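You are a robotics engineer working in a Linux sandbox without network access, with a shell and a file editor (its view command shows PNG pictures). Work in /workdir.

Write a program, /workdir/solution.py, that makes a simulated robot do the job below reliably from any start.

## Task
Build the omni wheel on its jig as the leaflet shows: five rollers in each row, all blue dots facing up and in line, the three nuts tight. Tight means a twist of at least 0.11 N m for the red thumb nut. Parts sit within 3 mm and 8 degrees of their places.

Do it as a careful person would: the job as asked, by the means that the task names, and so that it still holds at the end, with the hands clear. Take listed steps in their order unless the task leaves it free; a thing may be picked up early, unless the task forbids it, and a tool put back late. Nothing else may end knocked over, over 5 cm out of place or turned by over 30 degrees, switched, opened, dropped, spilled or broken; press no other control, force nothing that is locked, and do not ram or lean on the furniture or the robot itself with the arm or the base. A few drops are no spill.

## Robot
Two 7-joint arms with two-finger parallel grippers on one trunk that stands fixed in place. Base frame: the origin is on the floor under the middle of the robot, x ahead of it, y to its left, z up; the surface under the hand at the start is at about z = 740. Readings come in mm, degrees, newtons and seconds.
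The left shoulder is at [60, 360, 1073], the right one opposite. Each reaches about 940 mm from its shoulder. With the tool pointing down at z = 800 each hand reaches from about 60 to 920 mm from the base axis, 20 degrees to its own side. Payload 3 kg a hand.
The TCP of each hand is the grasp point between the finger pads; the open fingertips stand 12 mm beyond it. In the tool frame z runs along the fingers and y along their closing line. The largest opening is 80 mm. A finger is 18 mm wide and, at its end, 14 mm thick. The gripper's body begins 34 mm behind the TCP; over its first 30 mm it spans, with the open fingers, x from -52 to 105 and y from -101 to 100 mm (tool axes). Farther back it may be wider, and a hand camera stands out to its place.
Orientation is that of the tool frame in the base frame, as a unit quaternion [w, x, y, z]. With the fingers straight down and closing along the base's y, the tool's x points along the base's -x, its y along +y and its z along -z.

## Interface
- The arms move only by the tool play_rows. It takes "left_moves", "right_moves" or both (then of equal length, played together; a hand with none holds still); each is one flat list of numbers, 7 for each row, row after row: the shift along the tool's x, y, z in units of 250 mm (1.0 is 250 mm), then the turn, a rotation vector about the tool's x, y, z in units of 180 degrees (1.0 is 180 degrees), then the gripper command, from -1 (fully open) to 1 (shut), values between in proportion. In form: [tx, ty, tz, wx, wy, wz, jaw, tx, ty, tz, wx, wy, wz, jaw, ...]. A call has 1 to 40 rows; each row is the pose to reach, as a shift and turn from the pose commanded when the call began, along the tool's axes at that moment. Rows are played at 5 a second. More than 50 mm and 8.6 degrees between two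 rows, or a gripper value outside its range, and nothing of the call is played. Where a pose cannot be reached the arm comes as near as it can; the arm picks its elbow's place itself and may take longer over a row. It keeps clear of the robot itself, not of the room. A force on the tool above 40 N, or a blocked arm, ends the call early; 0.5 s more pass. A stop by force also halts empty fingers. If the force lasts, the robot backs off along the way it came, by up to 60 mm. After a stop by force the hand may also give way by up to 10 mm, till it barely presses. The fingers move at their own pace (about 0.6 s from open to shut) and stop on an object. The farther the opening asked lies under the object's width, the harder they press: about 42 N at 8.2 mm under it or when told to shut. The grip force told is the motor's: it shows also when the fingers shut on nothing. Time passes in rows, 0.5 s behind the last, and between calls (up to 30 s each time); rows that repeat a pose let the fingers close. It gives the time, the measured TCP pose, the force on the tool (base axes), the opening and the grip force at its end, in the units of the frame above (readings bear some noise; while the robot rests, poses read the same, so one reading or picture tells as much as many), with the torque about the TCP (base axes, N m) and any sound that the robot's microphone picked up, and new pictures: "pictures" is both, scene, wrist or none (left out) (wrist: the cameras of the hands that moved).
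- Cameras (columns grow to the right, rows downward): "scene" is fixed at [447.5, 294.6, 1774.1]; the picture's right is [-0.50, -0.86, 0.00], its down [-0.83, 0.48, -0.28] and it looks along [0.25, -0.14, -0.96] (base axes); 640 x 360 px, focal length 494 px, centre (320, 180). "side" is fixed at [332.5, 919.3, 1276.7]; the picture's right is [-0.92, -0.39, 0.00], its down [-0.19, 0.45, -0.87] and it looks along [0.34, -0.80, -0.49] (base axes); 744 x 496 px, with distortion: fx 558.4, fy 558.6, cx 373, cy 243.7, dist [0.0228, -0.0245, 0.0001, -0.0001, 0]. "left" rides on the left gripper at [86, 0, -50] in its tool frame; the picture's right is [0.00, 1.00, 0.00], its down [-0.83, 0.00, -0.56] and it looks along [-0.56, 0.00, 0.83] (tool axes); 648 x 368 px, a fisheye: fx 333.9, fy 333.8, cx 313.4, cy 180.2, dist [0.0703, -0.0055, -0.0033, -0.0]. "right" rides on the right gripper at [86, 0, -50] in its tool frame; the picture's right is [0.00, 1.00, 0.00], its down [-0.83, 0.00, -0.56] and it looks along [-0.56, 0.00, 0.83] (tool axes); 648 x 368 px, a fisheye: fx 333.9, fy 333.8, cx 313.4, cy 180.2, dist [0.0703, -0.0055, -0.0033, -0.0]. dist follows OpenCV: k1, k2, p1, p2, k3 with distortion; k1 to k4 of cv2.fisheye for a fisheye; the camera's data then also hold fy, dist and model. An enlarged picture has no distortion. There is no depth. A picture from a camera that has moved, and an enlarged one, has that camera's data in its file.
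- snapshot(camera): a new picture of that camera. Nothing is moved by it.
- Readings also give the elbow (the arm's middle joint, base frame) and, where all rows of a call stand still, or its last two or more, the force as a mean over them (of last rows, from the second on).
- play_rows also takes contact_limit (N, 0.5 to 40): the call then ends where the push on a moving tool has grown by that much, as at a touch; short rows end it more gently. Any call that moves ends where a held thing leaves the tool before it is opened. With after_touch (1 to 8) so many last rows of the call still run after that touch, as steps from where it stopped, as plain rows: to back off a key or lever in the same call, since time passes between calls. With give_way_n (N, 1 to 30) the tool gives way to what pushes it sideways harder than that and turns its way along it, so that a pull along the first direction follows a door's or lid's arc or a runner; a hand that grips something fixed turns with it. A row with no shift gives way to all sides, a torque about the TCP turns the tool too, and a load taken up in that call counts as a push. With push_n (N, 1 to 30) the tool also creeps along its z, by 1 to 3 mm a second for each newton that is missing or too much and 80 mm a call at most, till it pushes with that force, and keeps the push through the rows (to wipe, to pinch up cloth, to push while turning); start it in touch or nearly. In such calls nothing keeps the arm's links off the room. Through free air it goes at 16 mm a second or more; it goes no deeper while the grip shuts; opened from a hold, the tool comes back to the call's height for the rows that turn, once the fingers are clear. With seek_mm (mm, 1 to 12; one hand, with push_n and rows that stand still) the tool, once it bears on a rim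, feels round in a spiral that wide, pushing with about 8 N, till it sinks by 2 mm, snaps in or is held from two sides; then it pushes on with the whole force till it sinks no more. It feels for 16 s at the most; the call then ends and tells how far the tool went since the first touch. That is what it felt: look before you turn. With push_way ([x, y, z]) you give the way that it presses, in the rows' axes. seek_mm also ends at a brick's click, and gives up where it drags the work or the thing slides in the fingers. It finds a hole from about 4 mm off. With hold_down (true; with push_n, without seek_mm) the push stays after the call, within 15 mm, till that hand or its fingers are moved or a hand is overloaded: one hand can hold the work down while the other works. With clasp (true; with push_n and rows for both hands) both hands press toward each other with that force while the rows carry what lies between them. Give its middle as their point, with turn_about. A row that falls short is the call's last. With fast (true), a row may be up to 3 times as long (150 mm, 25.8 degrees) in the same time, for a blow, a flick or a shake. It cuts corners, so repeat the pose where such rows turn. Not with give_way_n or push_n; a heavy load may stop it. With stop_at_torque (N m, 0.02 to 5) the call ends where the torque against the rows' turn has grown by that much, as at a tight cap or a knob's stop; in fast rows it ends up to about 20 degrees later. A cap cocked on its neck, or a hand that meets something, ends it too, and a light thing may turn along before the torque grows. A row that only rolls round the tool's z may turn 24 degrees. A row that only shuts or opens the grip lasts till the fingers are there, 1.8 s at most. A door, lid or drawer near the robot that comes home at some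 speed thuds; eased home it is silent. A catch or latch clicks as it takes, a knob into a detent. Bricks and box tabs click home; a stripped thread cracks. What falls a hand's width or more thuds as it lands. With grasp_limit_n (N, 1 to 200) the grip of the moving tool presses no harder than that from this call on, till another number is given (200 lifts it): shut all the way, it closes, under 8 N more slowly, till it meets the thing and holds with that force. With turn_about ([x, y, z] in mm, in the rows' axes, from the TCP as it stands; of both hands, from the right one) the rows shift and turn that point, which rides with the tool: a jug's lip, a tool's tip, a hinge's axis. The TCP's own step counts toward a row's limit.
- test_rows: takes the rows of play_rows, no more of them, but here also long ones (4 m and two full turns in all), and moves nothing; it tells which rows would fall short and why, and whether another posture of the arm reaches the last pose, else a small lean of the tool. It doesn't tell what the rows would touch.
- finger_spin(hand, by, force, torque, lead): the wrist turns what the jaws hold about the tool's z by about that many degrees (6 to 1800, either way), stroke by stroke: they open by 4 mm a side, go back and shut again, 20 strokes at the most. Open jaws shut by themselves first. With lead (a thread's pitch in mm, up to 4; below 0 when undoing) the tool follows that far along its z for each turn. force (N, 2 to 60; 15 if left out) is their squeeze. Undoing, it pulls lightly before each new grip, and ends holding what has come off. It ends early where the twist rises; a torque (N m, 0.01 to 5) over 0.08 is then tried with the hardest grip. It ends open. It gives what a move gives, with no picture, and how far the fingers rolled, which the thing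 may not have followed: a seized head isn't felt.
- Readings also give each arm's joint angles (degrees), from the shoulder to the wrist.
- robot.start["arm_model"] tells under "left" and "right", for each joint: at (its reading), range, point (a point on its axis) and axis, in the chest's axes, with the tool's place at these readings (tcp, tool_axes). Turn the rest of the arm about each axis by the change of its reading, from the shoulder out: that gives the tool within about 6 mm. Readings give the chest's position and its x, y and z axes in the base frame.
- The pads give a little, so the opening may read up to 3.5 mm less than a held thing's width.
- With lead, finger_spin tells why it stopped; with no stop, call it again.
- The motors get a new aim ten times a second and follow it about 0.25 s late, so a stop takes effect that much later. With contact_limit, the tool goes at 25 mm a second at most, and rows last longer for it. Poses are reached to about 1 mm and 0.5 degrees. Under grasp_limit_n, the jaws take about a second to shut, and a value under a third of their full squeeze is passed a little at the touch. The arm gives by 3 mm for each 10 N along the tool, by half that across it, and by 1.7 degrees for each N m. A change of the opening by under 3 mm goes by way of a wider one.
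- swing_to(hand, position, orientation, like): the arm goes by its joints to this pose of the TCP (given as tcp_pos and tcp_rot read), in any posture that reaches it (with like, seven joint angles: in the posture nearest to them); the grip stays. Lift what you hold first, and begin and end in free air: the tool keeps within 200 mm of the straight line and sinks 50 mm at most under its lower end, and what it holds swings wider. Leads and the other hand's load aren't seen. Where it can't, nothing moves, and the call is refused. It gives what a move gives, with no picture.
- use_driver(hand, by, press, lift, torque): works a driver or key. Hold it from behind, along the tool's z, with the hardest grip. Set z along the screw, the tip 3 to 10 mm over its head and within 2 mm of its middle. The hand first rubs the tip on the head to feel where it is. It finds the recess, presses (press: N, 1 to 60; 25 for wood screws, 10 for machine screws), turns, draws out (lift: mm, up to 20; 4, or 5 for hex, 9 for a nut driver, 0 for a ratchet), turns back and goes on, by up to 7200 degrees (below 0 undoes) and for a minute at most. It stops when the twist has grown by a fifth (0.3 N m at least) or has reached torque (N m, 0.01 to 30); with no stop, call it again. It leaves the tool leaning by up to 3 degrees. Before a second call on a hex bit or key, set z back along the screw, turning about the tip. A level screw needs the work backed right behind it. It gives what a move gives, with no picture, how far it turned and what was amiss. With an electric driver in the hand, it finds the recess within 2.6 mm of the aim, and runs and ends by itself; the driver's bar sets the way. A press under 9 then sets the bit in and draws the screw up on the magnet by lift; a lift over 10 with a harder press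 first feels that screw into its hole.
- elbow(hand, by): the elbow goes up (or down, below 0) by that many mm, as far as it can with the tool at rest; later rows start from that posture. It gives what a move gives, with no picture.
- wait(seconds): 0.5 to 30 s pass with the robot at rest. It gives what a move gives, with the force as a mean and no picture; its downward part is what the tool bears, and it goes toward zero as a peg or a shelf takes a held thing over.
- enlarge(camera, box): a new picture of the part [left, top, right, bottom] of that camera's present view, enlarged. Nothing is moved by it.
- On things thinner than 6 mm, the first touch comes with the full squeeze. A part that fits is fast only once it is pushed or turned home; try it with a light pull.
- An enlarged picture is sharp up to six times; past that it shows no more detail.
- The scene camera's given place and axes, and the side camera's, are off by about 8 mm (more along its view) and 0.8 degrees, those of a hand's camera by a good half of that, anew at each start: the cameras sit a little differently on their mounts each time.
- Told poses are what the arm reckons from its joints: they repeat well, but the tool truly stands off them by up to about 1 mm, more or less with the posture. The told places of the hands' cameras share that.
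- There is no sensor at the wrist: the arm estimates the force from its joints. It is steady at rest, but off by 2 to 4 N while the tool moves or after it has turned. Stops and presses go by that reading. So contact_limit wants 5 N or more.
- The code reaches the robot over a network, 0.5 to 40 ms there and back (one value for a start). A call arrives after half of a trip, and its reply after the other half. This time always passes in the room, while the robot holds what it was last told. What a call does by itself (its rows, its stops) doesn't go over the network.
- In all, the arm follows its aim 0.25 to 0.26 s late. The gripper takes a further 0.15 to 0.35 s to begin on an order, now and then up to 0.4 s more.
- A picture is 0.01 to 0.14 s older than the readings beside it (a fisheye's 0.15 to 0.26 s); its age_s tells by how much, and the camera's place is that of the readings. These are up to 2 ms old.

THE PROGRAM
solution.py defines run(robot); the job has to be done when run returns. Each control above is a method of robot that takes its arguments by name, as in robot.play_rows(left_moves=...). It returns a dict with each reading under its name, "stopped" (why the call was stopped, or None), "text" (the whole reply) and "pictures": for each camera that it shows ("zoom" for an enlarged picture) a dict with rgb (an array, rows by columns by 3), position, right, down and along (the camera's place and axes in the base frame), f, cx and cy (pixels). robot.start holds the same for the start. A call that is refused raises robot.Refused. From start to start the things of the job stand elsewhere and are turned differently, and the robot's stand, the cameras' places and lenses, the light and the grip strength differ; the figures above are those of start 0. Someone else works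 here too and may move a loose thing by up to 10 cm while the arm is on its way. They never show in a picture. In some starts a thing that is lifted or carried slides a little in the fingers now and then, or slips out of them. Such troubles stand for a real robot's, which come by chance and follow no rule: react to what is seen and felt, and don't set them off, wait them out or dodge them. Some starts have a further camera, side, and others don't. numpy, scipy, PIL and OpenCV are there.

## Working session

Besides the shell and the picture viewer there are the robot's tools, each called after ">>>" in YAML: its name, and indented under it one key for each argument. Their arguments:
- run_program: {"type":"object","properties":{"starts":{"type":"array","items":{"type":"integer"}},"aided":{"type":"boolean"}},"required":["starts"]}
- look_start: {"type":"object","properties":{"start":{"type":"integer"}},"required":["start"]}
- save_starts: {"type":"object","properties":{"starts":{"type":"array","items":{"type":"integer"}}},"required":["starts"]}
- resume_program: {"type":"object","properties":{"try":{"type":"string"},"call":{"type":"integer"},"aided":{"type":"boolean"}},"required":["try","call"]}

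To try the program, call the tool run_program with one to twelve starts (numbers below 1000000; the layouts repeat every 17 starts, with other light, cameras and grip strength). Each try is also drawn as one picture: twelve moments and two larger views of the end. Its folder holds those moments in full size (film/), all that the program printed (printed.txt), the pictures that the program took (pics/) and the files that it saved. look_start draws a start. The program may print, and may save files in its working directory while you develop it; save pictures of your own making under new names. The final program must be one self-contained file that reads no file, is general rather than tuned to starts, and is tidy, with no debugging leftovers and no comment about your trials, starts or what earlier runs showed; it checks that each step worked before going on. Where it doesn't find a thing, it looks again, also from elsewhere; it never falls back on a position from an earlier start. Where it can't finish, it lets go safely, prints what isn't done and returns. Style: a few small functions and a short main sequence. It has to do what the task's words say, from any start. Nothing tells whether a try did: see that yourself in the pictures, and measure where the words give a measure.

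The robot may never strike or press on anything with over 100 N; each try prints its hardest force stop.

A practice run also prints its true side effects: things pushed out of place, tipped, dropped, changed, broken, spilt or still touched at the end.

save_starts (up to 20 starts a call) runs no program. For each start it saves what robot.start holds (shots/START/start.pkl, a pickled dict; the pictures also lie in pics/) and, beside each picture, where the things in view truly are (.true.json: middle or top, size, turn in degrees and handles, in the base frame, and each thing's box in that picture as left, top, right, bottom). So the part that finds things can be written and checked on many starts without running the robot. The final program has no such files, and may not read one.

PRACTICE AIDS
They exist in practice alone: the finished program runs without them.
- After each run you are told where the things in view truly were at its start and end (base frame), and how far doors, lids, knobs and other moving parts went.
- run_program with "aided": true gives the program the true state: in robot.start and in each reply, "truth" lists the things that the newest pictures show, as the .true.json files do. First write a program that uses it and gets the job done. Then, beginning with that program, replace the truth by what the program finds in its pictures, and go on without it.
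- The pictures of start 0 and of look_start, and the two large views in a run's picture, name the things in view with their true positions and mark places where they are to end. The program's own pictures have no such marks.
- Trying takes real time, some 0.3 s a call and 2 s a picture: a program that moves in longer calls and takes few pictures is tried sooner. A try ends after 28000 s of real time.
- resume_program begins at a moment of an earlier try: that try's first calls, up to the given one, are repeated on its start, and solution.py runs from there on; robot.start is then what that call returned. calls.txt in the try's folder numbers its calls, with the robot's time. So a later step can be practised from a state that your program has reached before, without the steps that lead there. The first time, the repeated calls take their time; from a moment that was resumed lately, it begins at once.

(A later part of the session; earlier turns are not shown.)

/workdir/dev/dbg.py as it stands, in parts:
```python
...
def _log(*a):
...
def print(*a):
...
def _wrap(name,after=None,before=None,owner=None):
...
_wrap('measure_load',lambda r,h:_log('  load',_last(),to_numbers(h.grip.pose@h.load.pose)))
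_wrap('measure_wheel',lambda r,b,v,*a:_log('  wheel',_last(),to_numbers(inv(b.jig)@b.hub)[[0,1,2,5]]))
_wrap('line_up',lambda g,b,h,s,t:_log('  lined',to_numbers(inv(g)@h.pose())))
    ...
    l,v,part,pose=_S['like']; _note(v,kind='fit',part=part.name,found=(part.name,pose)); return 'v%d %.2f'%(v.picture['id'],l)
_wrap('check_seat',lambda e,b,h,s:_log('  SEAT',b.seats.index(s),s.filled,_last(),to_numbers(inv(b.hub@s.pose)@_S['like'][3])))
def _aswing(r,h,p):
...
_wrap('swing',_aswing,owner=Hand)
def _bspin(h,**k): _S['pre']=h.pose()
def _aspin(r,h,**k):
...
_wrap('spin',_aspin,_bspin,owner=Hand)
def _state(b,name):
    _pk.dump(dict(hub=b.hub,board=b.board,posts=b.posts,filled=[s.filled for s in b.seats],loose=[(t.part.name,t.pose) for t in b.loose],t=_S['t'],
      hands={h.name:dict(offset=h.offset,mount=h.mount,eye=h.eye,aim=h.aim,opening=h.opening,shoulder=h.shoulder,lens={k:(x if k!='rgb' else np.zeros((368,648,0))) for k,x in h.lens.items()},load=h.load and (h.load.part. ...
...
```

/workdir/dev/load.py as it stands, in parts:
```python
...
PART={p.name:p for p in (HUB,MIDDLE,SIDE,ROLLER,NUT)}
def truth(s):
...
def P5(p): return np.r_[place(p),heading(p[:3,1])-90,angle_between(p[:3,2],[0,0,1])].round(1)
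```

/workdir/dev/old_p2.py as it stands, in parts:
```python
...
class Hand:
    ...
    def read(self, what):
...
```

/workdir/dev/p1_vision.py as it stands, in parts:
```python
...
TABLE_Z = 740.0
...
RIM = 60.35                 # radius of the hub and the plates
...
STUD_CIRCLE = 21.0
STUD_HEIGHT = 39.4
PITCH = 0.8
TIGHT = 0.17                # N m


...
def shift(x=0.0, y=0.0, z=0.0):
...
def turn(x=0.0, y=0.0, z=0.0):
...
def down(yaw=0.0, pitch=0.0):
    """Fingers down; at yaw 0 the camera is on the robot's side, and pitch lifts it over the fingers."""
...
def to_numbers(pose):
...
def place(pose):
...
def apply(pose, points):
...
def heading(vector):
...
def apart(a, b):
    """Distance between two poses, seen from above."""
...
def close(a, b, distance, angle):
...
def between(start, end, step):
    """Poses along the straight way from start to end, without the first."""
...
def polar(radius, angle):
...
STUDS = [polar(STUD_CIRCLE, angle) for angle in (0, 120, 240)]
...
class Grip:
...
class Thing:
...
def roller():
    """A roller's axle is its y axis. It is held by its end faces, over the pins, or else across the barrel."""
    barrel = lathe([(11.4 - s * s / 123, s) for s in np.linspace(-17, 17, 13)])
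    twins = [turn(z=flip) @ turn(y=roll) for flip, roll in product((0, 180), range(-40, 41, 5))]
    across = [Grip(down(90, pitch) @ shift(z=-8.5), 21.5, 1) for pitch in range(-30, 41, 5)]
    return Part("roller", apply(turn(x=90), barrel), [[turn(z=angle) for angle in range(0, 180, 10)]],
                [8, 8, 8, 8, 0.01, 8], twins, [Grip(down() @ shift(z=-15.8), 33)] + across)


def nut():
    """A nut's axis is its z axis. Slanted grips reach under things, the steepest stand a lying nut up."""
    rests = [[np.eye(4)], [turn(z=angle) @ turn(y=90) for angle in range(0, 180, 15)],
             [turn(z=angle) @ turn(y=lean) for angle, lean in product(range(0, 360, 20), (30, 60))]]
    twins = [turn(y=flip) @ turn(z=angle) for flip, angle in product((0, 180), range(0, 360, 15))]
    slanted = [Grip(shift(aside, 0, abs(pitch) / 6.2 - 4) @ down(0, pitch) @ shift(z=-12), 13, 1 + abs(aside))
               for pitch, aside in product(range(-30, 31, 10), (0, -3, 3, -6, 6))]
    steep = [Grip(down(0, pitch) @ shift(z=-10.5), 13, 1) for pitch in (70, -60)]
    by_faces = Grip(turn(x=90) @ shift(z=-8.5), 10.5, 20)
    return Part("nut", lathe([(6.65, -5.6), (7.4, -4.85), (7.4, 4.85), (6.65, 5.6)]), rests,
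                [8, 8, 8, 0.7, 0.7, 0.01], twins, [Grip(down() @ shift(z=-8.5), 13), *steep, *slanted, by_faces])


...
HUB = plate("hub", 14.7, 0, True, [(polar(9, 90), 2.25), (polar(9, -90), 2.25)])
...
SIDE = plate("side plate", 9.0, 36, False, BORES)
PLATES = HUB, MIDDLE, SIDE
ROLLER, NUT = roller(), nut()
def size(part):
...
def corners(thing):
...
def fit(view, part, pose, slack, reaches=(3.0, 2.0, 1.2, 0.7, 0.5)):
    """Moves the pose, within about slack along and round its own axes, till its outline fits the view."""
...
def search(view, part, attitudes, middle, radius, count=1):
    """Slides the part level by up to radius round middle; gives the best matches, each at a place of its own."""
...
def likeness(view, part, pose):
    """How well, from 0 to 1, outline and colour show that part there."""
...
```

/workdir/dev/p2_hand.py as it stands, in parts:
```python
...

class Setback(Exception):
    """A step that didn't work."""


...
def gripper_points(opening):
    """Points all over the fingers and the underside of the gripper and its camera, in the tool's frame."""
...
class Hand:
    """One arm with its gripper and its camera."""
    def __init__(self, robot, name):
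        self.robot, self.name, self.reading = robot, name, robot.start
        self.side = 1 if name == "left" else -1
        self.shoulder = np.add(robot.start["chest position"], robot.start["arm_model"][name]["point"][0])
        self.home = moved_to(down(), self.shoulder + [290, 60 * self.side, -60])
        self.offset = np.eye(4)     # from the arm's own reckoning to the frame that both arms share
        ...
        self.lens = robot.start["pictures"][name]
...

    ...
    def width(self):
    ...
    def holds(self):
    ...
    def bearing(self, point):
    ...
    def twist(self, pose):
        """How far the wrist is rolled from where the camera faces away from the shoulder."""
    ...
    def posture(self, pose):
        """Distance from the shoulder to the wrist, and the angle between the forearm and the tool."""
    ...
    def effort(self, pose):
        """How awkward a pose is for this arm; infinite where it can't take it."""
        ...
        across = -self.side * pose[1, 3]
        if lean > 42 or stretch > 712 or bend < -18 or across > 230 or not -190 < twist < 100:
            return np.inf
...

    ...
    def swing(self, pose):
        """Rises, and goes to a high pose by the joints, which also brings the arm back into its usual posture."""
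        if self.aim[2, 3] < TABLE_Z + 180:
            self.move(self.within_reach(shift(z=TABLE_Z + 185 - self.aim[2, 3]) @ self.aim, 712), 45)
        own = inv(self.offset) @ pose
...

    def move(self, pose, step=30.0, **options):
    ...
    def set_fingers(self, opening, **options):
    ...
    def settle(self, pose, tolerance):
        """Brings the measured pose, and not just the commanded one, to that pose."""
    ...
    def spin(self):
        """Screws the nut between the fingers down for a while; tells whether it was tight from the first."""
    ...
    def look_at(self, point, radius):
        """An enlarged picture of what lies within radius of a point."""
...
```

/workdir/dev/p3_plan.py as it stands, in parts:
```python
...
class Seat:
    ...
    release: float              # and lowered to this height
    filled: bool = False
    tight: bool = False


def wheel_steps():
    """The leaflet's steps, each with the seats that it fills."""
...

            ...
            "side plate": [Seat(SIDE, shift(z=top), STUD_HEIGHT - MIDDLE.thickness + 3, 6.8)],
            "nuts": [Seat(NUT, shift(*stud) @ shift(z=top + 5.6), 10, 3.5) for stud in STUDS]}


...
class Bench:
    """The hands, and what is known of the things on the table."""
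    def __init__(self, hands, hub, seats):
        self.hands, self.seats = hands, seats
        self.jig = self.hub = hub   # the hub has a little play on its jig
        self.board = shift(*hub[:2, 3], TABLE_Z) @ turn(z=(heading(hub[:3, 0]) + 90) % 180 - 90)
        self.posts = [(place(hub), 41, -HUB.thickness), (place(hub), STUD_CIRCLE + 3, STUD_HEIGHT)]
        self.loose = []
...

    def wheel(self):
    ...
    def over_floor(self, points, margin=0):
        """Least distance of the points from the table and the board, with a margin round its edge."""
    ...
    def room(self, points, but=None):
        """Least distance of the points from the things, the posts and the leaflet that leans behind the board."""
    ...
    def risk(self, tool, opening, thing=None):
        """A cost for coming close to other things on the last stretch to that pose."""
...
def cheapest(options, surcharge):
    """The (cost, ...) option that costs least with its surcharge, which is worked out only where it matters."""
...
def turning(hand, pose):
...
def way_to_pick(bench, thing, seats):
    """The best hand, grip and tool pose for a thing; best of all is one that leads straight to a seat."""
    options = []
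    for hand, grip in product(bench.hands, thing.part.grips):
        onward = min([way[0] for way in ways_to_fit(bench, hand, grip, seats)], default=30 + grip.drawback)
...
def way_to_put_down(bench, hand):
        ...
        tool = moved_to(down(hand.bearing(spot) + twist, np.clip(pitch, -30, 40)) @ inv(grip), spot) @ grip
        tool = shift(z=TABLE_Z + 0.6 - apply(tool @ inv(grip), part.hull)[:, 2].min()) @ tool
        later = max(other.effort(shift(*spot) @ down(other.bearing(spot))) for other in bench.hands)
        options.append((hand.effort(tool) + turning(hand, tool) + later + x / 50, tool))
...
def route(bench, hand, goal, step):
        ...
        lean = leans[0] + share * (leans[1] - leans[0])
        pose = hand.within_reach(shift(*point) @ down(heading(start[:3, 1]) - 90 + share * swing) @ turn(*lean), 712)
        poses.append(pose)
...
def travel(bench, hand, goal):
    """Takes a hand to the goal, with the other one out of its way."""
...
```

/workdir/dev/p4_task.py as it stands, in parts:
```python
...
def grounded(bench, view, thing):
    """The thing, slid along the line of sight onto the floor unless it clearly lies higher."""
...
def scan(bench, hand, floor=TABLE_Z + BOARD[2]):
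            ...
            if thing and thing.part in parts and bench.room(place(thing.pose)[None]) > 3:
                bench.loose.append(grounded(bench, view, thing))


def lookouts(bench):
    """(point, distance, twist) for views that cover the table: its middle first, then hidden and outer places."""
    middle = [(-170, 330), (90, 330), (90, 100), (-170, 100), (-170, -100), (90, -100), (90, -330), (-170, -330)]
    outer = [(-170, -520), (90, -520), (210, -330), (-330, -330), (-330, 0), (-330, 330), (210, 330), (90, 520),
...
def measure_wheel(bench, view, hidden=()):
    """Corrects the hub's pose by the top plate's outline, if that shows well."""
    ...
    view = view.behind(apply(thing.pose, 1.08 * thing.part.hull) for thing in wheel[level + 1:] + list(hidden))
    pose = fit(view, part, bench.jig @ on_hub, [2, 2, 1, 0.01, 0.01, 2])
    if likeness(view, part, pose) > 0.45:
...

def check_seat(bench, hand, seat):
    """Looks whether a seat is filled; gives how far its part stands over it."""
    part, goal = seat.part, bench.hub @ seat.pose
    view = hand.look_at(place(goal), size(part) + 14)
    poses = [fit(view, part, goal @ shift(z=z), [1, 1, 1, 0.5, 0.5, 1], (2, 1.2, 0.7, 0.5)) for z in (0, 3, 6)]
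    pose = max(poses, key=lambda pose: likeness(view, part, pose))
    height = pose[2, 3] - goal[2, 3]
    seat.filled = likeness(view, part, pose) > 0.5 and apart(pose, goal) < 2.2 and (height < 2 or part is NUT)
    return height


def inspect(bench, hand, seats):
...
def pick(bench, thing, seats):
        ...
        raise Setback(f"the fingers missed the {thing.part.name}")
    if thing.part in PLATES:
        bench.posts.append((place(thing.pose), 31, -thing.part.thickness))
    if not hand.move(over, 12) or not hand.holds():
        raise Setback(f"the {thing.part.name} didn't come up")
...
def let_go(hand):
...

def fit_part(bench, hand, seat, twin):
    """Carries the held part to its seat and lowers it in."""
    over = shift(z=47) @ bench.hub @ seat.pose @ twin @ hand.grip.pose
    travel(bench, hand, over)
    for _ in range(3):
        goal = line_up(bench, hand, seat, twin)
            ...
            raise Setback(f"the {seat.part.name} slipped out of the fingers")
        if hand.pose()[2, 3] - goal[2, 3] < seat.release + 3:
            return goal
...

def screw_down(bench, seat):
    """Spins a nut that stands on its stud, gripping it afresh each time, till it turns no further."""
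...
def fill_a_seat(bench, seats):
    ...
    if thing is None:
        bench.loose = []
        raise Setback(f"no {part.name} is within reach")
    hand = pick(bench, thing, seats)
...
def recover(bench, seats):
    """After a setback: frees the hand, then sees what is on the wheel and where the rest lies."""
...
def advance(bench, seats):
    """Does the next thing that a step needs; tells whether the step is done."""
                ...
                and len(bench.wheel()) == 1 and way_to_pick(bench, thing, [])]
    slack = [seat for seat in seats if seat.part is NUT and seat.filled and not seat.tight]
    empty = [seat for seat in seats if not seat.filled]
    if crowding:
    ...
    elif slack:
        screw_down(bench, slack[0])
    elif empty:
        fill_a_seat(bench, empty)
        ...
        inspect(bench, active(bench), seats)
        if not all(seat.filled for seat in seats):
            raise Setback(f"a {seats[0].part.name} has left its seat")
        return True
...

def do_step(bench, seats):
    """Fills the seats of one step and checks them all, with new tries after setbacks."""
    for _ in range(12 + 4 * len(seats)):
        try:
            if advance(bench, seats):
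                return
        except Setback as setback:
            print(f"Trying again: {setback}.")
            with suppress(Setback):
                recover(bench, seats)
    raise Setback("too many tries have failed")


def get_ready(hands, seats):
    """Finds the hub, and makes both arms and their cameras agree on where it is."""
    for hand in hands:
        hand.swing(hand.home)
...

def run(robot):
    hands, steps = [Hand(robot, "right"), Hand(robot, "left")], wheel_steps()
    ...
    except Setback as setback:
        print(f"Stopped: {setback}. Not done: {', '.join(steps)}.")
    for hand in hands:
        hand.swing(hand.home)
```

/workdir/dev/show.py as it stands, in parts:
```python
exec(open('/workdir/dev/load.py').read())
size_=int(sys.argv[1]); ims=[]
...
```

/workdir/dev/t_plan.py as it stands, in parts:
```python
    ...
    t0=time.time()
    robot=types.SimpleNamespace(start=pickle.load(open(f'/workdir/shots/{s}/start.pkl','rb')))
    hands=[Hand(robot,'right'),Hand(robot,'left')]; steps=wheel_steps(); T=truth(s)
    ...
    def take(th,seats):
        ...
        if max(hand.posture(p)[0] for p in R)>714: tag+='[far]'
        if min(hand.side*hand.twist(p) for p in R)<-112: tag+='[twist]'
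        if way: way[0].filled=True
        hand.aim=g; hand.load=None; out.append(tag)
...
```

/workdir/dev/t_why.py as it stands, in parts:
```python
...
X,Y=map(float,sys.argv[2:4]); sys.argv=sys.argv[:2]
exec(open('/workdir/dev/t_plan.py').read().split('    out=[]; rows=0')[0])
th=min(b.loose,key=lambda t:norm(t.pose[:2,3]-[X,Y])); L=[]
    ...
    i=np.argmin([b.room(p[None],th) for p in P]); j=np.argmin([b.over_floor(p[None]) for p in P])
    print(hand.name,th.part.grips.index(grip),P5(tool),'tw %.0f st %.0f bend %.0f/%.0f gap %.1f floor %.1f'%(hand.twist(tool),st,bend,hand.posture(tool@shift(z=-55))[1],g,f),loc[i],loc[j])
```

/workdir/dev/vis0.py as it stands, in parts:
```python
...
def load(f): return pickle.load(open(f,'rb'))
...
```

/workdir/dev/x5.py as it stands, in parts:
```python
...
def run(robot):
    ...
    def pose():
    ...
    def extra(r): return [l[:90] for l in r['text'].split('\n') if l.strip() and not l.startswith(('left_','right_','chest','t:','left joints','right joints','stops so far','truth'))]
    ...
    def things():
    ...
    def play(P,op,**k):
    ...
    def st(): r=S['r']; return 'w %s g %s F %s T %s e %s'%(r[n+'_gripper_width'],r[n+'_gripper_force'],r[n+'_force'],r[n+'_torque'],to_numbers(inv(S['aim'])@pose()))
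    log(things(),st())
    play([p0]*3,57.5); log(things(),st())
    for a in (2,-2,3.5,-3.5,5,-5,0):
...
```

```bash
cd /workdir/dev; cat >> load.py <<'E'
def bench_from(run,name):
    s=pickle.load(open(f'/workdir/runs/{run}/{name}.state','rb')); n=int(run.split('start')[1])%17
    robot=types.SimpleNamespace(start=pickle.load(open(f'/workdir/shots/{n}/start.pkl','rb')))
    hands=[Hand(robot,'right'),Hand(robot,'left')]; steps=wheel_steps()
    for h in hands:
        for k in ('offset','mount','eye','aim','opening','shoulder'): setattr(h,k,s['hands'][h.name][k])
    b=Bench(hands,s['hub'],sum(steps.values(),[])); b.posts=s['posts']; b.loose=[Thing(PART[n],p) for n,p in s['loose']]
    for x,f in zip(b.seats,s['filled']): x.filled=f
    return b,steps
E
python3 - <<'E'
exec(open('/workdir/dev/load.py').read())
b,steps=bench_from('012_start3','step0'); hands=b.hands
print([h.shoulder for h in hands])
b.loose=[t for t in b.loose if t.part is not NUT]
th=min(b.loose,key=lambda t:norm(t.pose[:2,3]-[844,23])); L=[]
for hand,grip,twin in product(hands,th.part.grips,th.part.twins):
    tool=th.pose@twin@grip.pose
    if tool[2,2]>-.7: continue
    st,bend=hand.posture(tool)
    if st>718 or not -190<hand.side*hand.twist(tool)<100: continue
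    loc=gripper_points(grip.width+11); P=apply(tool,loc); g=b.room(P,th); f=b.over_floor(P)
    L.append((min(g,f),hand,grip,tool,st,bend,g,f,loc,P))
for m,hand,grip,tool,st,bend,g,f,loc,P in sorted(L,key=lambda l:-l[0])[:10]:
    i=np.argmin([b.room(p[None],th) for p in P]); j=np.argmin([b.over_floor(p[None]) for p in P])
    print(hand.name,th.part.grips.index(grip),P5(tool),'tw %.0f st %.0f bend %.0f/%.0f gap %.1f floor %.1f'%(hand.twist(tool),st,bend,hand.posture(tool@shift(z=-55))[1],g,f),loc[i],P[i],b.risk(tool,grip.width+11,th),hand.effort(tool),hand.effort(tool@shift(z=-55)))
for s in range(17):
    st=pickle.load(open(f'/workdir/shots/{s}/start.pkl','rb')); print(s,st['chest position'],end='; ')
print(st['arm_model']['left'])
E
```

```text
[array([  59.8, -359.9, 1073. ]), array([  59.8,  360.1, 1073. ])]
right 13 [ 840.9   20.9  766.8 -150.5  150.5] tw 184 st 712 bend 28/21 gap 0.5 floor 1.1 [-55. -18. -43.] [772.5    1.67 779.07] inf inf 8.914064205973505
left 0 [841.1  29.4 773.7 -60.4 155. ] tw -37 st 712 bend 42/38 gap 0.1 floor 10.3 [ 22. -96. -33.] [741.13  11.59 795.73] inf inf 6.949175157945269
left 3 [841.1  23.3 767.3  29.8 158.5] tw 53 st 714 bend 41/37 gap 4.5 floor -0.2 [ 22.  56. -33.] [784.19  59.12 781.16] inf inf 6.666573894908238
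left 11 [ 841.1   23.3  767.3 -150.2  158.5] tw -127 st 714 bend 41/37 gap 4.5 floor -0.2 [-22. -56. -33.] [784.19  59.12 781.16] inf inf 7.392653985366079
left 2 [840.5  22.9 767.   29.8 154. ] tw 53 st 709 bend 36/32 gap 1.1 floor -0.8 [108.  18. -66.] [721.31 -21.57 779.73] inf 9.194244404851244 7.192759776434438
left 12 [ 840.5   22.9  767.  -150.2  154. ] tw -127 st 709 bend 36/32 gap 1.8 floor -0.8 [-55. -18. -43.] [771.41   7.21 780.39] inf 9.931911094609793 7.9128204968232225
right 13 [ 840.6   21.4  766.8 -150.4  150.9] tw 184 st 712 bend 27/20 gap -1.0 floor 3.7 [-55. -18. -43.] [771.71   3.01 777.57] inf 11.192720754413696 8.857035306488791
left 5 [841.9  24.7 767.5  29.8 162.5] tw 53 st 718 bend 46/40 gap 10.4 floor -1.2 [ 22.  56. -33.] [787.89  64.75 781.09] inf inf 6.5314630057642695
left 9 [ 841.9   24.7  767.5 -150.2  162.5] tw -127 st 718 bend 46/40 gap 10.4 floor -1.2 [-22. -56. -33.] [787.89  64.75 781.09] inf inf 7.272558656938463
right 13 [ 841.2   20.3  766.7 -150.5  149.3] tw 184 st 714 bend 30/22 gap 1.8 floor -1.4 [-55. -18. -43.] [773.35   0.21 780.44] inf inf 9.066272200230603
0 [0.0, -0.2, 1072.9]; 1 [0.1, -0.0, 1073.1]; 2 [-0.1, 0.0, 1073.0]; 3 [-0.2, 0.1, 1073.0]; 4 [0.1, 0.0, 1073.1]; 5 [-0.0, 0.0, 1073.0]; 6 [-0.0, -0.0, 1073.0]; 7 [0.1, 0.0, 1073.0]; 8 [0.1, -0.0, 1072.8]; 9 [0.1, 0.1, 1072.9]; 10 [0.1, 0.0, 1073.0]; 11 [-0.0, 0.1, 1072.8]; 12 [0.0, 0.0, 1072.9]; 13 [0.0, -0.1, 1072.9]; 14 [0.1, -0.1, 1072.8]; 15 [0.0, 0.1, 1073.0]; 16 [0.1, -0.1, 1072.9]; {'at': [-1.57, -4.44, -0.2, 121.69, 0.02, 62.76, -1.8], 'range': [[-164.0, 164.0], [-99.0, 99.0], [-164.0, 164.0], [6.0, 174.0], [-164.0, 164.0], [-33.0, 179.0], [-209.0, 119.0]], 'point': [[60.0, 360.0, 0.0], [60.0, 360.0, 0.0], [35.5, 359.3, 315.1], [117.7, 361.9, 321.4], [496.7, 373.5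, 219.0], [496.7, 373.5, 219.0], [584.7, 376.2, 111.9]], 'axis': [[0.0, 0.0, -1.0], [-0.0274, 0.9996, 0.0], [0.0774, 0.0021, -0.997], [-0.0308, 0.9995, -0.0003], [-0.8886, -0.0273, 0.4579], [-0.031, 0.9995, -0.0006], [0.0001, 0.0006, 1.0]], 'slides': [False, False, False, False, False, False, False], 'tcp': [584.7, 376.1, 11.9], 'tool_axes': [[-1.0, 0.0004, 0.0001], [0.0004, 1.0, -0.0006], [-0.0001, -0.0006, -1.0]]}
```

```bash
cd /workdir/dev; python3 - <<'E'
exec(open('/workdir/dev/load.py').read())
im=np.full((1000,1400,3),255,np.uint8); im2=im.copy(); D=[]
for s in range(17):
    T=truth(s); c=[t for t in T if 'hub' in t['name']][0]['centre']
    for t in T:
        x,y,z=t['centre']; col=(0,0,255) if 'nut' in t['name'] else (0,0,0) if 'roller' in t['name'] else (255,0,0)
        cv2.circle(im,(int(700-y),int(950-x)),3,col,-1)
        cv2.circle(im2,(int(700-(y-c[1])),int(200-(x-c[0]))),3,col,-1)
        if col!=(255,0,0): D.append((round(np.hypot(x-60,360-abs(y))),s,t['name'][-6:],x,y))
cv2.rectangle(im2,(360,30),(1040,370),(0,160,0)); 
for x,y in ((0,0),(72,190),(72,-190)): cv2.circle(im2,(700-y,200-x),60,(255,0,0))
cv2.imwrite('/tmp/a.png',np.vstack([im[50:600],im2[:550]])); print(sorted(D)[-14:]); print(sorted(D)[:5])
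E
```

```text
[(796, 1, 'roller', 841.0, 204.0), (800, 14, 'mb nut', 786.0, -23.0), (801, 5, 'roller', 786.0, -21.0), (801, 8, 'roller', 796.0, 45.0), (803, 3, 'mb nut', 804.0, -57.0), (806, 16, 'mb nut', 812.0, -71.0), (807, 4, 'roller', 839.0, -151.0), (821, 15, 'mb nut', 821.0, 51.0), (822, 11, 'roller', 814.0, -32.0), (824, 14, 'roller', 835.0, 79.0), (834, 13, 'roller', 817.0, -9.0), (837, 2, 'roller', 824.0, 19.0), (847, 1, 'mb nut', 828.0, -2.0), (855, 3, 'roller', 844.0, 20.0)]
[(365, 15, 'roller', 406.0, -243.0), (388, 1, 'roller', 387.0, 152.0), (391, 5, 'mb nut', 431.0, 236.0), (395, 1, 'roller', 409.0, -174.0), (401, 6, 'roller', 451.0, 270.0)]
```

View /tmp/a.png

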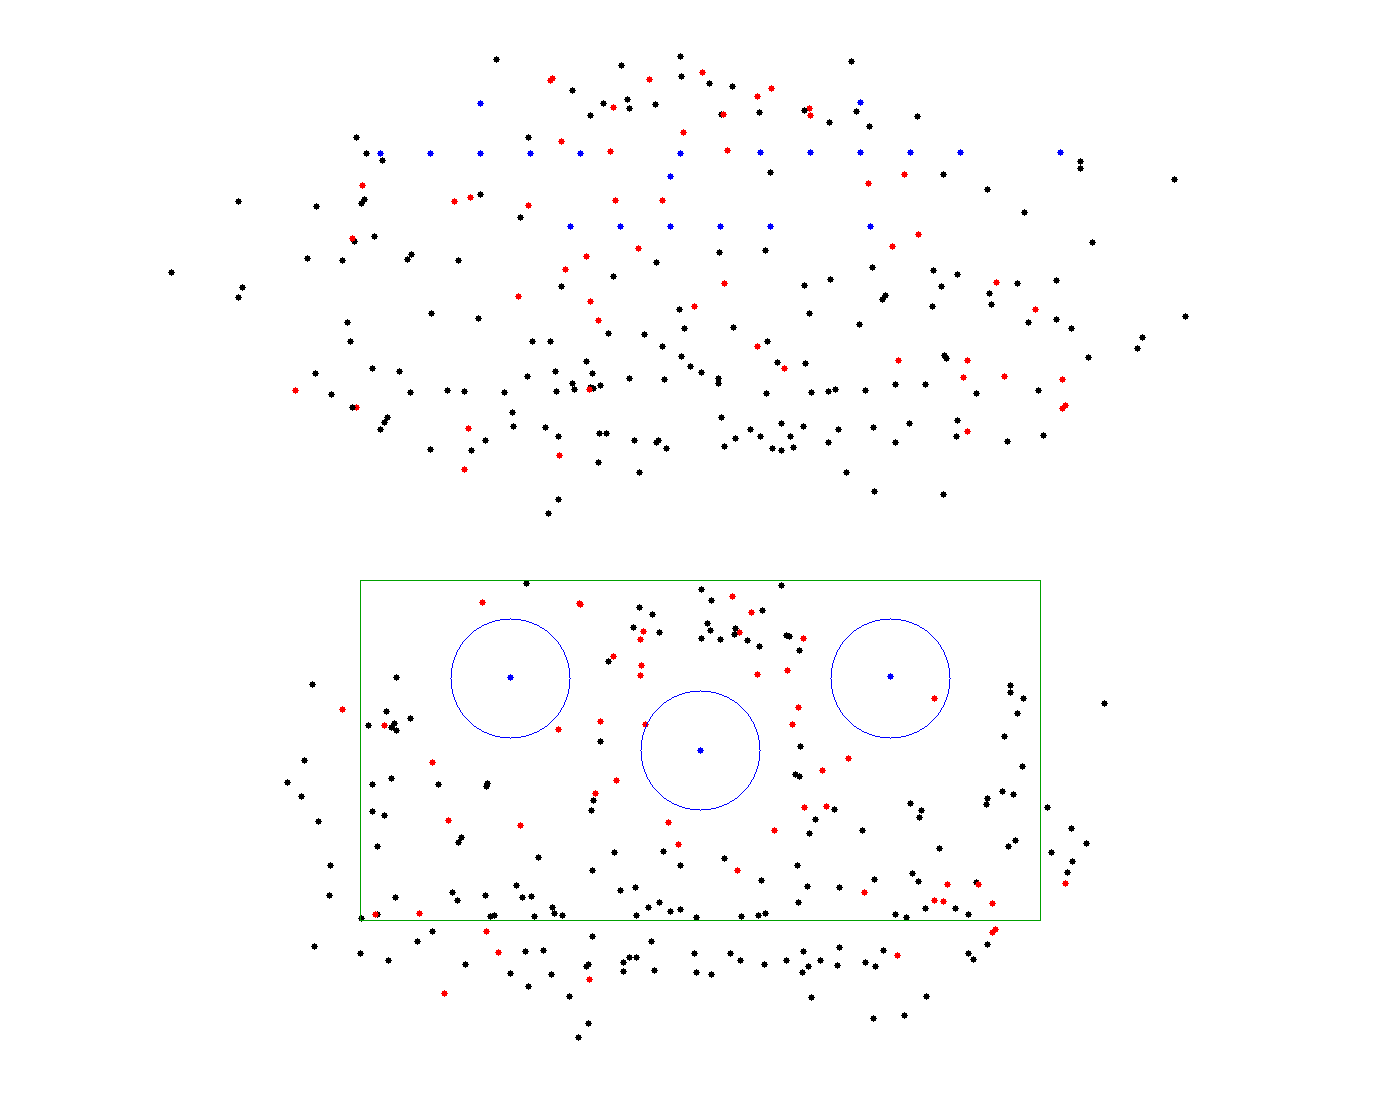

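```bash
cd /workdir/dev; python3 - <<'E'
s=open('x5.py').read()
s=s[:s.index("    log(things(),st())\n")]+'''
    def w(): r=S['r']; return '%.1f/%.1f'%(r[n+'_gripper_width'],r[n+'_gripper_force'])+''.join(extra(r))
    for z,op in ((0,57.5),(0,57.5),(0,57.5),(25,57.5),(25,57.5),(0,57.5),(0,57.5)):
        p=shift(z=z)@p0; out=[]
        play(between(S['aim'],p,5)+[p]*2,65); play([p]*3,op); out.append(w())
        for a in (4,-4,0):
            g=hub@turn(z=a)@inv(hub)@p; play(between(S['aim'],g,1)+[g],op); out.append(w())
        for a in range(0,360,45):
            g=shift(*polar(2.5,a))@p; play(between(S['aim'],g,2),op); out.append(w())
        log(S['r']['t'],z,op,' '.join(out))
'''
open('x6.py','w').write(s)
E
cat p1_vision.py x6.py > ../solution.py; python3 -m py_compile ../solution.py
```

```text
(no output)
```

>>> resume_program:
  try: "012_start11"
  call: 352

```text
start 11: the program ran to its end; ended at 591 s after 91 calls; force stops 0; side effects: wj omni cover is still touched; picture: runs/017_start11/film.png
truly, at the start (base frame, mm): orange middle plate middle [747.0, 220.0, 774.0], turned -90.0 degrees; silver side plate middle [748.0, -160.0, 767.0], turned -90.0 degrees; black roller middle [614.0, 139.0, 759.0], turned -70.0 degrees; black roller middle [506.0, 369.0, 759.0], turned -36.0 degrees; black roller middle [522.0, 71.0, 759.0], turned -60.0 degrees; black roller middle [701.0, 336.0, 759.0], turned 80.0 degrees; black roller middle [474.0, 187.0, 751.0], turned 10.0 degrees; black roller middle [814.0, -32.0, 759.0], turned -24.0 degrees; black roller middle [516.0, -225.0, 759.0], turned 58.0 degrees; black roller middle [626.0, -257.0, 759.0], turned 77.0 degrees; black roller middle [615.0, -104.0, 759.0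], turned -34.0 degrees; black roller middle [464.0, -90.0, 751.0], turned 69.0 degrees; red thumb nut middle [700.0, 85.0, 753.0], turned 38.0 degrees; red thumb nut middle [472.0, 232.0, 745.0], turned 111.0 degrees; red thumb nut middle [793.0, 87.0, 753.0], turned 120.0 degrees; silver wheel hub middle [674.0, 30.0, 791.0], turned -90.0 degrees
truly, at the end (base frame, mm): orange middle plate middle [675.0, 30.0, 790.0], turned -90.0 degrees; silver side plate middle [677.0, 30.0, 807.0], turned -90.0 degrees; black roller middle [634.0, 60.0, 776.0], turned -126.0 degrees; black roller middle [660.0, -18.0, 799.0], turned 162.0 degrees; black roller middle [717.0, 1.0, 799.0], turned 54.0 degrees; black roller middle [691.0, -18.0, 776.0], turned 18.0 degrees; black roller middle [659.0, 79.0, 799.0], turned 18.0 degrees; black roller middle [716.0, 60.0, 799.0], turned 126.0 degrees; black roller middle [625.0, 30.0, 799.0], turned 90.0 degrees; black roller middle [634.0, 0.0, 776.0], turned -54.0 degrees; black roller middle [691.0, 78.0, 776.0], turned 162.0 degrees; red thumb nut middle [454.0, 0.0, 745.0], turned 25.0 degrees; red thumb nut middle [472.0, 232.0, 745.0], turned 111.0 degrees; red thumb nut middle [793.0, 87.0, 753.0], turned 120.0 degrees; silver wheel hub middle [674.0, 30.0, 791.0], turned -90.0 degrees; blue work mat middle [675.0, 30.0, 756.0], turned -90.0 degrees
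512.4 0 57.5 57.8/0.1 58.0/0.2 58.0/0.5 57.8/0.2 58.0/0.4 58.0/0.2 58.0/0.5 58.2/1.4 72.0/0.0 55.0/0.0 60.0/0.7 57.5/1.3
525.6 0 57.5 57.5/0.0 57.5/0.3 57.5/0.2 57.5/0.2 57.8/1.6 57.5/0.2 57.8/1.0 58.0/1.9 60.8/0.6 57.8/1.1 58.0/1.4 58.0/2.2
538.3 0 57.5 57.0/0.1 57.5/1.4 57.2/0.8 57.2/0.6 57.5/1.8 57.2/0.5 57.2/0.3 57.5/1.4 57.8/2.5 58.2/4.6 57.5/1.2stopped in row 1 (right hand): the held thing left the tool; the commanded pose is now the 57.5/1.5
551.5 25 57.5 57.5/0.0 57.5/0.1 57.5/0.1 57.5/0.0 57.5/0.0 57.5/0.0 57.5/0.0 57.5/0.1 57.5/0.0 57.5/0.2 57.5/0.0 57.5/0.0
563.8 25 57.5 57.5/0.2 57.5/0.1 57.5/0.0 57.5/0.1 57.5/0.1 57.5/0.1 57.5/0.0 57.5/0.1 57.5/0.1 57.5/0.1 57.5/0.1 57.5/0.1
578.7 0 57.5 57.5/0.1 57.8/1.3 57.8/1.3 57.5/0.3 57.5/0.3 57.5/0.1 57.8/1.3 58.0/1.9 58.0/3.4 57.8/2.2 57.5/1.8stopped in row 1 (right hand): the held thing left the tool; the commanded pose is now the 57.5/1.6
591.4 0 57.5 57.5/0.1 57.5/0.2 57.8/0.2 57.5/0.0 57.5/0.3 57.5/0.5 57.8/1.0 58.0/1.2 57.5/0.1 57.5/0.0 57.5/0.1 57.5/0.8
```

```bash
cd /workdir; for r in runs/012_* runs/011_*; do python3 - $r <<'E'
import sys,re
o={'left':[],'right':[]}
for l in open(sys.argv[1]+'/log.txt'):
    m=re.search(r'PICKED (\w+).*? (left|right)',l)
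    if m: p,h=m.groups()
    m=re.search(r' load v\d+ \S+ \[(.*)\]',l)
    if m: v=list(map(float,m.group(1).split())); o[h].append('%s(%.1f,%.1f,%.1f)'%(p[0],*v[:3]))
print(sys.argv[1]); [print('  ',h,' '.join(x)) for h,x in o.items()]
E
done
```

```text
runs/012_start0
   left r(0.1,0.0,0.1) r(-1.9,1.4,0.1) r(1.8,1.1,0.8) m(0.1,1.4,-0.8) r(0.4,1.8,-0.2) r(1.2,1.1,-0.3) r(1.2,-0.9,-0.9) r(1.1,-0.1,0.0) r(-0.1,-1.6,0.1) s(2.5,-1.7,-0.2) n(1.2,0.5,-0.3) n(1.8,0.8,-0.8) n(1.8,1.1,-6.1)
   right r(0.3,0.3,-0.0) r(1.4,-0.5,-0.6)
runs/012_start11
   left r(1.0,-1.4,-0.9) r(-0.2,-1.8,0.1) m(-0.4,-0.1,-0.3) r(0.5,-1.2,0.4) r(-0.8,-1.8,0.0) r(1.7,-1.7,1.5)
   right r(0.4,-0.1,-0.0) r(0.9,-0.7,-0.3) r(-0.8,-0.2,0.0) r(-0.1,-0.8,-0.4) r(-0.1,-0.6,-0.5) s(-1.6,-1.7,-0.2)
runs/012_start3
   left r(-2.3,-1.4,0.4) r(0.2,-2.2,0.1) r(0.4,-0.3,0.2) m(1.0,-2.0,0.1) m(0.5,-2.4,0.2) r(0.3,-2.2,0.9) r(-0.5,-1.8,-0.1) r(1.2,-2.1,0.5) r(1.2,-0.6,-0.3)
   right r(-0.5,-0.0,0.3) r(0.7,0.2,-0.8)
runs/012_start5
   left r(0.8,-1.7,-0.1) r(1.7,-1.9,-0.8) m(0.5,-0.7,0.1) r(0.2,-0.8,-0.9) r(0.7,-2.0,-0.5) r(1.6,-2.0,0.4) n(1.1,-1.9,-0.6) n(1.4,-1.8,-0.6)
   right r(0.6,-0.0,-0.6) r(0.9,-0.4,-0.8) r(-0.1,0.1,-0.3) r(-0.4,-0.3,-0.2) r(-0.9,0.5,-0.2) s(2.0,-0.4,0.5) n(-0.4,-0.1,0.8)
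runs/011_start0
   left m(0.3,1.3,-0.6) s(2.4,-1.8,-0.1) s(2.3,-1.6,-0.1) s(2.1,-1.9,0.1) n(0.4,0.6,0.5) n(9.3,1.6,-4.7) n(6.5,0.9,-3.3)
   right 
runs/011_start11
   left m(-0.3,-0.2,0.0) n(-1.6,-1.1,0.7)
   right s(-1.7,-1.7,-0.4) n(-1.0,-0.4,1.2) n(-0.4,-0.9,1.2)
runs/011_start3
   left m(1.1,-1.1,-0.2) n(0.1,-1.1,1.0)
   right s(-0.3,-1.2,-0.4) n(-0.8,-0.9,0.5)
runs/011_start7
   left m(0.7,1.3,0.5) n(8.7,0.8,-5.0)
   right s(-2.0,-1.3,-1.9) n(-1.3,0.4,1.5) n(-1.3,0.3,0.8) n(-0.3,0.2,1.1)
```

```bash
cd /workdir/dev; mkdir -p bak; cp p?_*.py bak/; python3 - <<'E'
import re
def sub(f,a,b):
    s=open(f).read(); assert s.count(a)==1,(f,a,s.count(a)); open(f,'w').write(s.replace(a,b))
def fn(f,name,new,indent=''):
    s=open(f).read(); m=re.search(r'^%sdef %s\(.*?(?=^\n\n^(?:def|class|@|#|[A-Z])|^\n%sdef |\Z)'%(indent,name,indent),s,re.S|re.M); assert m,name
    open(f,'w').write(s[:m.start()]+new.lstrip('\n')+s[m.end():])
open('ed.py','w').write('''import re
def sub(f,a,b):
    s=open(f).read(); assert s.count(a)==1,(f,a,s.count(a)); open(f,'w').write(s.replace(a,b))
def fn(f,name,new,indent=''):
    L=open(f).read().split('\\n'); i,=[k for k,l in enumerate(L) if l.startswith(indent+'def '+name+'(')]
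    j=i+1
    while j<len(L) and (not L[j].strip() or L[j].startswith(indent+' ')): j+=1
    while not L[j-1].strip(): j-=1
    open(f,'w').write('\\n'.join(L[:i]+new.strip('\\n').split('\\n')+L[j:]))
P1,P2,P3,P4='p1_vision.py','p2_hand.py','p3_plan.py','p4_task.py'
''')
E
python3 - <<'E'
from ed import *
sub(P1,'''TIGHT = 0.17                # N m
''','''STROKE = 165                # how far the wrist turns a nut with one grip
TIGHT = 0.24                # N m as the arm reckons it, which can be 0.1 more than the nut gets
''')
sub(P1,'''    across = [Grip(down(90, pitch) @ shift(z=-8.5), 21.5, 1) for pitch in range(-30, 41, 5)]
''','''    across = [Grip(shift(y=aside) @ down(90, pitch) @ shift(z=-8.5 - abs(aside) / 9), 21.5, 1 + abs(aside) / 3)
              for pitch, aside in product(range(-30, 41, 5), (0, -9, 9))]
''')
sub(P1,'''    steep = [Grip(down(0, pitch) @ shift(z=-10.5), 13, 1) for pitch in (70, -60)]
''','''    steep = [Grip(shift(z=aside) @ down(0, pitch) @ shift(z=-10.5), 13, 1 + abs(aside) + 6 * (pitch == 90))
             for pitch, aside in product((70, -60, 90), (0, -3, 3))]
''')
fn(P2,'spin','''
    def roll(self, opening, advance, angle, step, **options):
        """Sets the fingers, advances a little and rolls the wrist."""
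        self.opening = opening
        turns = [turn(z=part) for part in np.linspace(0, angle, int(abs(angle) / step) + 2)]
        self.play([self.aim] + [self.aim @ shift(z=advance) @ turned for turned in turns], **options)
''','    ')
sub(P2,"stretch > 712 or","stretch > REACH or")
sub(P2,"@ self.aim, 712), 45)","@ self.aim, REACH), 45)")
sub(P3,"@ turn(*lean), 712)","@ turn(*lean), REACH)")
sub(P2,'''class Setback(Exception):''','''REACH = 715                 # from the shoulder to the wrist


class Setback(Exception):''')
sub(P3,'''    filled: bool = False
    tight: bool = False
''','''    slack: bool = False         # of a nut that is still to be tightened
    filled: bool = False
    height: float = 0.0         # of the part over its seat, when last seen
''')
sub(P3,'''[Seat(NUT, shift(*stud) @ shift(z=top + 5.6), 10, 3.5) for stud in STUDS]''','''[Seat(NUT, shift(*stud[:2], top + 5.6) @ turn(z=heading(stud)), 10, 3.5, True) for stud in STUDS]''')
sub(P3,'''[(place(hub), 41, -HUB.thickness), (place(hub), STUD_CIRCLE + 3, STUD_HEIGHT)]''','''[(place(hub), 41, -HUB.thickness)] + [(apply(hub, stud), 7, STUD_HEIGHT) for stud in STUDS]''')
sub(P3,'''        self.jig = self.hub = hub   # the hub has a little play on its jig
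''','''        self.hub = hub
''')
sub(P3,'''        tool = shift(z=TABLE_Z + 0.6 - apply(tool @ inv(grip), part.hull)[:, 2].min()) @ tool
''','''        tool = shift(z=TABLE_Z + 0.6 - apply(tool, points)[:, 2].min()) @ tool
''')
sub(P3,'''    options = []
    for x, y, twist in product((40''','''    points = np.vstack([apply(inv(grip), part.hull), gripper_points(hand.grip.width)])
    options = []
    for x, y, twist in product((40''')
sub(P4,'''fit(view, part, bench.jig @ on_hub, [2, 2, 1, 0.01, 0.01, 2])''','''fit(view, part, wheel[level].pose, [2, 2, 1, 0.01, 0.01, 2])''')
sub(P4,'''                bench.loose.append(grounded(bench, view, thing))


def lookouts''','''                bench.loose.append(grounded(bench, view, thing))
                if shape is SIDE and apart(thing.pose, bench.hub) > 2 * RIM and bench.over_floor(corners(thing)) > 7:
                    bench.posts.append((place(thing.pose), 31, -thing.part.thickness))


def lookouts''')
sub(P4,'''    if thing.part in PLATES:
        bench.posts.append((place(thing.pose), 31, -thing.part.thickness))
''','')
fn(P4,'check_seat','''
def check_seat(bench, hand, seat):
    """Looks whether a seat is filled, and how far its part stands over it."""
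    part, goal = seat.part, bench.hub @ seat.pose
    view = hand.look_at(place(goal), size(part) + 14)
    poses = [fit(view, part, goal @ shift(z=z), [1, 1, 1, 0.5, 0.5, 1], (2, 1.2, 0.7, 0.5)) for z in (0, 3, 6)]
    pose = max(poses, key=lambda pose: likeness(view, part, pose))
    seat.height = pose[2, 3] - goal[2, 3]
    in_place = apart(pose, goal) < 2.2 and seat.height < (2 if part is ROLLER else 9)
    seat.filled = in_place and likeness(view, part, pose) > 0.5
''')
sub(P4,'''< seat.release + 3:''','''< (10 if seat.part in PLATES else seat.release + 3):''')
fn(P4,'screw_down','''
def rock(bench, seat):
    """Rocks a plate that hangs on a roller's end between loose fingers, so that it sinks onto its seat."""
    goal = bench.hub @ seat.pose
    hand, grip = cheapest([(hand.effort(goal @ grip.pose) + apart(hand.aim, goal) / 50, hand, grip)
                           for hand, grip in product(bench.hands, seat.part.grips)],
                          lambda hand, grip: turning(hand, goal @ grip.pose))
    hand.grip, hand.opening = grip, grip.width + 9
    travel(bench, hand, goal @ shift(z=45) @ grip.pose)
    hand.move(goal @ shift(z=7) @ grip.pose, 5, contact_limit=9)
    hand.set_fingers(grip.width + 1.5)
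    for angle in (4, -4, 5.5, -5.5, 0):
        hand.move(goal @ turn(z=angle) @ shift(z=7) @ grip.pose, 1)
    let_go(hand)
    check_seat(bench, hand, seat)


def wound_back(bench, hand, seat):
    """The turn round a nut's seat at which strokes begin: the wrist far back, the fingers clear of the other nuts."""
    pose = bench.hub @ seat.pose
    wanted = hand.bearing(place(pose)) - 45 * hand.side + STROKE / 2 - heading(pose[:3, 0])
    clear = 180 * round(wanted / 180)
    return turn(z=clear + np.clip(wanted - clear, -30, 30))


def start_thread(hand):
    """Gives the held nut, which stands on the tip of its stud, a first turn round its own axis."""
    axis = shift(*place(hand.load.pose))
    hand.play([hand.aim @ axis @ shift(z=PITCH * angle / 360) @ turn(z=angle) @ inv(axis)
               for angle in range(0, STROKE, 8)])


def stroke(hand, step, **options):
    """Grips a nut and turns it, lets go and turns back; tells whether the twist stopped it."""
    start = hand.aim
    hand.roll(0, 0.6, STROKE, step, **options)
    stopped = "torque" in (hand.reading["stopped"] or "")
    hand.roll(NUT.grips[0].width + 8, -0.6, -to_numbers(inv(start) @ hand.aim)[5], 23.9)
    if not close(hand.aim, start, 0.01, 0.01):
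        hand.move(start)
    return stopped


def screw_down(bench, seat):
    """Runs a started nut down its stud with a light grip, then tightens it with a firm one."""
    grip, top = NUT.grips[0], place(bench.hub @ shift(z=seat.pose[2, 3]))
    hand = min(bench.hands, key=lambda hand: hand.effort(bench.hub @ seat.pose @ wound_back(bench, hand, seat)
                                                         @ grip.pose @ turn(z=90)) + apart(hand.aim, bench.hub) / 100)
    on_hub = seat.pose @ wound_back(bench, hand, seat) @ shift(z=0.8) @ grip.pose
    hand.opening, tight = grip.width + 8, False
    for _ in range(4):
        travel(bench, hand, shift(z=40) @ bench.hub @ on_hub)
        measure_wheel(bench, hand.look_at(top, 72))
        check_seat(bench, hand, seat)
        if not seat.filled:
            raise Setback("the nut has come off its stud")
        if tight and seat.height < 1:
            seat.slack = False
            return
        hand.move(bench.hub @ on_hub, 5, contact_limit=9)
        hand.settle(bench.hub @ on_hub, 0.35)
        for _ in range(round(seat.height / PITCH * 360 / STROKE + 0.5)):
            stroke(hand, 23.9, grasp_limit_n=18)
        tight = any(stroke(hand, 6, grasp_limit_n=200, stop_at_torque=TIGHT) for _ in range(3))
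        hand.move(shift(z=40) @ hand.aim, 14)
    raise Setback("the nut doesn't get tight")
''')
sub(P4,'''        bench.loose = []
''','''        bench.loose = [thing for thing in bench.loose if thing not in things]
''')
sub(P4,'''    fit_part(bench, hand, seat, twin)
    if part is NUT:
        hand.set_fingers(0, grasp_limit_n=200)
        hand.spin()
''','''    fit_part(bench, hand, seat, wound_back(bench, hand, seat) if part is NUT else twin)
    if part is NUT:
        start_thread(hand)
''')
sub(P4,'''    slack = [seat for seat in seats if seat.part is NUT and seat.filled and not seat.tight]
''','''    slack = [seat for seat in seats if seat.filled and (seat.slack or seat.height > 2)]
''')
sub(P4,'''        screw_down(bench, slack[0])
''','''        (screw_down if slack[0].part is NUT else rock)(bench, slack[0])
''')
sub(P4,'''        if not all(seat.filled for seat in seats):
''','''        if not all(seat.filled and seat.height <= 2 for seat in seats):
''')
fn(P4,'do_step','''
def do_step(bench, seats):
    """Fills the seats of one step and checks them all, with new tries after setbacks."""
    tries = 30 + 3 * len(seats)
    while tries > 0:
        try:
            if advance(bench, seats):
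                return
            tries -= 1
        except Setback as setback:
            print(f"Trying again: {setback}.")
            tries -= 3
            with suppress(Setback):
                recover(bench, seats)
    raise Setback("too many tries have failed")
''')
sub(P4,'''def run(robot):''','''def withdraw(hand):
    """Sets down whatever the hand still holds, and takes it clear of the table."""
    with suppress(Setback):
        if hand.holds():
            hand.move(shift(z=TABLE_Z - hand.aim[2, 3]) @ hand.aim, 4, contact_limit=6)
        if hand.load:
            let_go(hand)
        hand.swing(hand.home)


def run(robot):''')
sub(P4,'''        print(f"Stopped: {setback}. Not done: {', '.join(steps)}.")
    for hand in hands:
        hand.swing(hand.home)''','''        print(f"Stopped: {setback}. Not done: {', '.join(steps)}.")
    for hand in hands:
        withdraw(hand)''')
s=open('dbg.py').read()
s=s.replace("to_numbers(inv(b.jig)@b.hub)[[0,1,2,5]]","to_numbers(inv(b.board)@b.hub)[[0,1,2,5]]")
a=s.index('def _bspin'); z=s.index('def _state')
s=s[:a]+'''def _aroll(r,h,op,adv,ang,step,**k):
    if not op: _log('   roll',h.name,step,'e',to_numbers(inv(h.aim)@h.pose())[[0,1,2,5]],'w',h.width(),'g',h.reading[h.name+'_gripper_force'],'F',h.reading[h.name+'_force'],'tw %.0f'%h.twist(h.aim),'J7',h.reading[h.name+'_joint angles'][6])
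_wrap('roll',_aroll,owner=Hand)
_wrap('rock',None,lambda b,s:_log('ROCK'))
_wrap('screw_down',lambda r,b,s:_log('TIGHT'),lambda b,s:_log('SCREW'))
'''+s[z:]
s=s.replace("_log('  SEAT',b.seats.index(s),s.filled,","_log('  SEAT',b.seats.index(s),s.filled,round(s.height,1),")
open('dbg.py','w').write(s)
sub('t_plan.py',"        if min(hand.side*hand.twist(p) for p in R)<-112: tag+='[twist]'\n","")
sub('t_plan.py',">714",">717")
E
(python3 t_plan.py 0 1 2 3 4 5 6 7 8 > /tmp/p1.txt &  python3 t_plan.py 9 10 11 12 13 14 15 16 > /tmp/p2.txt; wait); cat /tmp/p1.txt /tmp/p2.txt
```

```text
0 Ln(700,38)>(366,0) Ln(703,230)>(396,125) Lr Lr Lr Rr Rr Lm Lr Lr Lr Lr Lr Rs Lng9(493,344)>(456,-0) Ln Ln Ln rows 570 6s
1 Ln(644,114)>(456,-75) Lr/15!3 Lr/10 Lr Lr Rr Lm Lr Lr Rr Lr Rr Rs Rng15/20(828,-2)>(456,75) Ln Rn Ln rows 497 6s
2 Ln(749,90)>(426,25) Rn(750,-27)>(366,0) Lrg10/15(824,19)>(356,-100) Lr Lr Rr Lr Rr Lm Lr Lr Rr Rr Rr Rs Ln Ln Ln rows 578 6s
3 Rng20/10(804,-57)>(446,50) Ln(652,62)>(416,-25) Lr/25!21 Rr Lr Lr Lr Lm Rr Lr Lr Rr Lr Rs Ln Rn Rn rows 525 6s
4 Rn(717,-168)>(426,-50) Rr Rr/20 Rr Rr Rr Lm Lr Rr Rr Lr Lr Rs Rn Rn Rn rows 494 5s
5 Lr/15 Rr Rr/15!18 Rr Lr Lm Lr Rr Lr Rr Lr Rs Rn Ln Ln rows 463 5s
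6 Rn(594,6)>(456,25) Ln(580,102)>(426,100) Lr/15!5 Lr Lr Rr/40 Lr Lm Lr Lr Lr Lr Rr Rs Rn Ln Ln rows 486 6s
7 Ln(631,135)>(456,0) Lr/5 Rr/5 Lr Rr Lr Lm Lr Rr Lr Lr Rr Rs Ln Rn Ln rows 457 5s
8 Ln(759,139)>(456,0) Lr/5 Lr/5 Lr Lr/20 Lr Lm Lr Lr Lr Rr Lr Rs Ln Ln Ln rows 480 5s
9 Rr/20 Rr Rr Rr Rr/30 Rm Rr Rr Rr Rr Lr Rs Rn Rn Rn rows 449 5s
10 Rr Rr Lr Rr Rr Lm Rr Rr Rr Rr Lr Rs Ln Rn Ln rows 444 5s
11 Lng39/20!16(700,85)>(456,0) Rrg16/11(814,-32)>(416,75) Lr/25 Rr Rr Rr Lr Lm Rr Lr Lr Rr Lr Rs Ln Ln Ln rows 529 10s
12 Rr Rr Rr Lr Lr Lm Rr Rr Rr Lr Lr Rs Ln Rn Rn rows 434 5s
13 Rr Rrg31/21(817,-9)>(446,-50) Rr Lr Rr Rr Lm Rr Lr Rr Lr Rr Rs Ln Rn Rng26(495,-365)>(456,0) Rn rows 524 6s
14 Rn(617,-24)>(456,0) Lrg19(763,172)>(446,75) Lr/20 Lr Rr Lr Lr Lm Lr Lr Rr Rr Lr Rs Rng20/10(786,-23)>(456,75) Ln Ln Rn rows 549 6s
15 Rr Rr Rr Rr Lr Lm Rr Lr Rr Rr Lr Rs Lng15/20(821,51)>(456,-100) Rn Ln Rn rows 482 5s
16 Rr Lr Rr Rr Lr Lm Rr Rr Lr Lr Lr Rs Rng20/10(812,-71)>(456,75) Rn Rn Rn rows 473 5s
```

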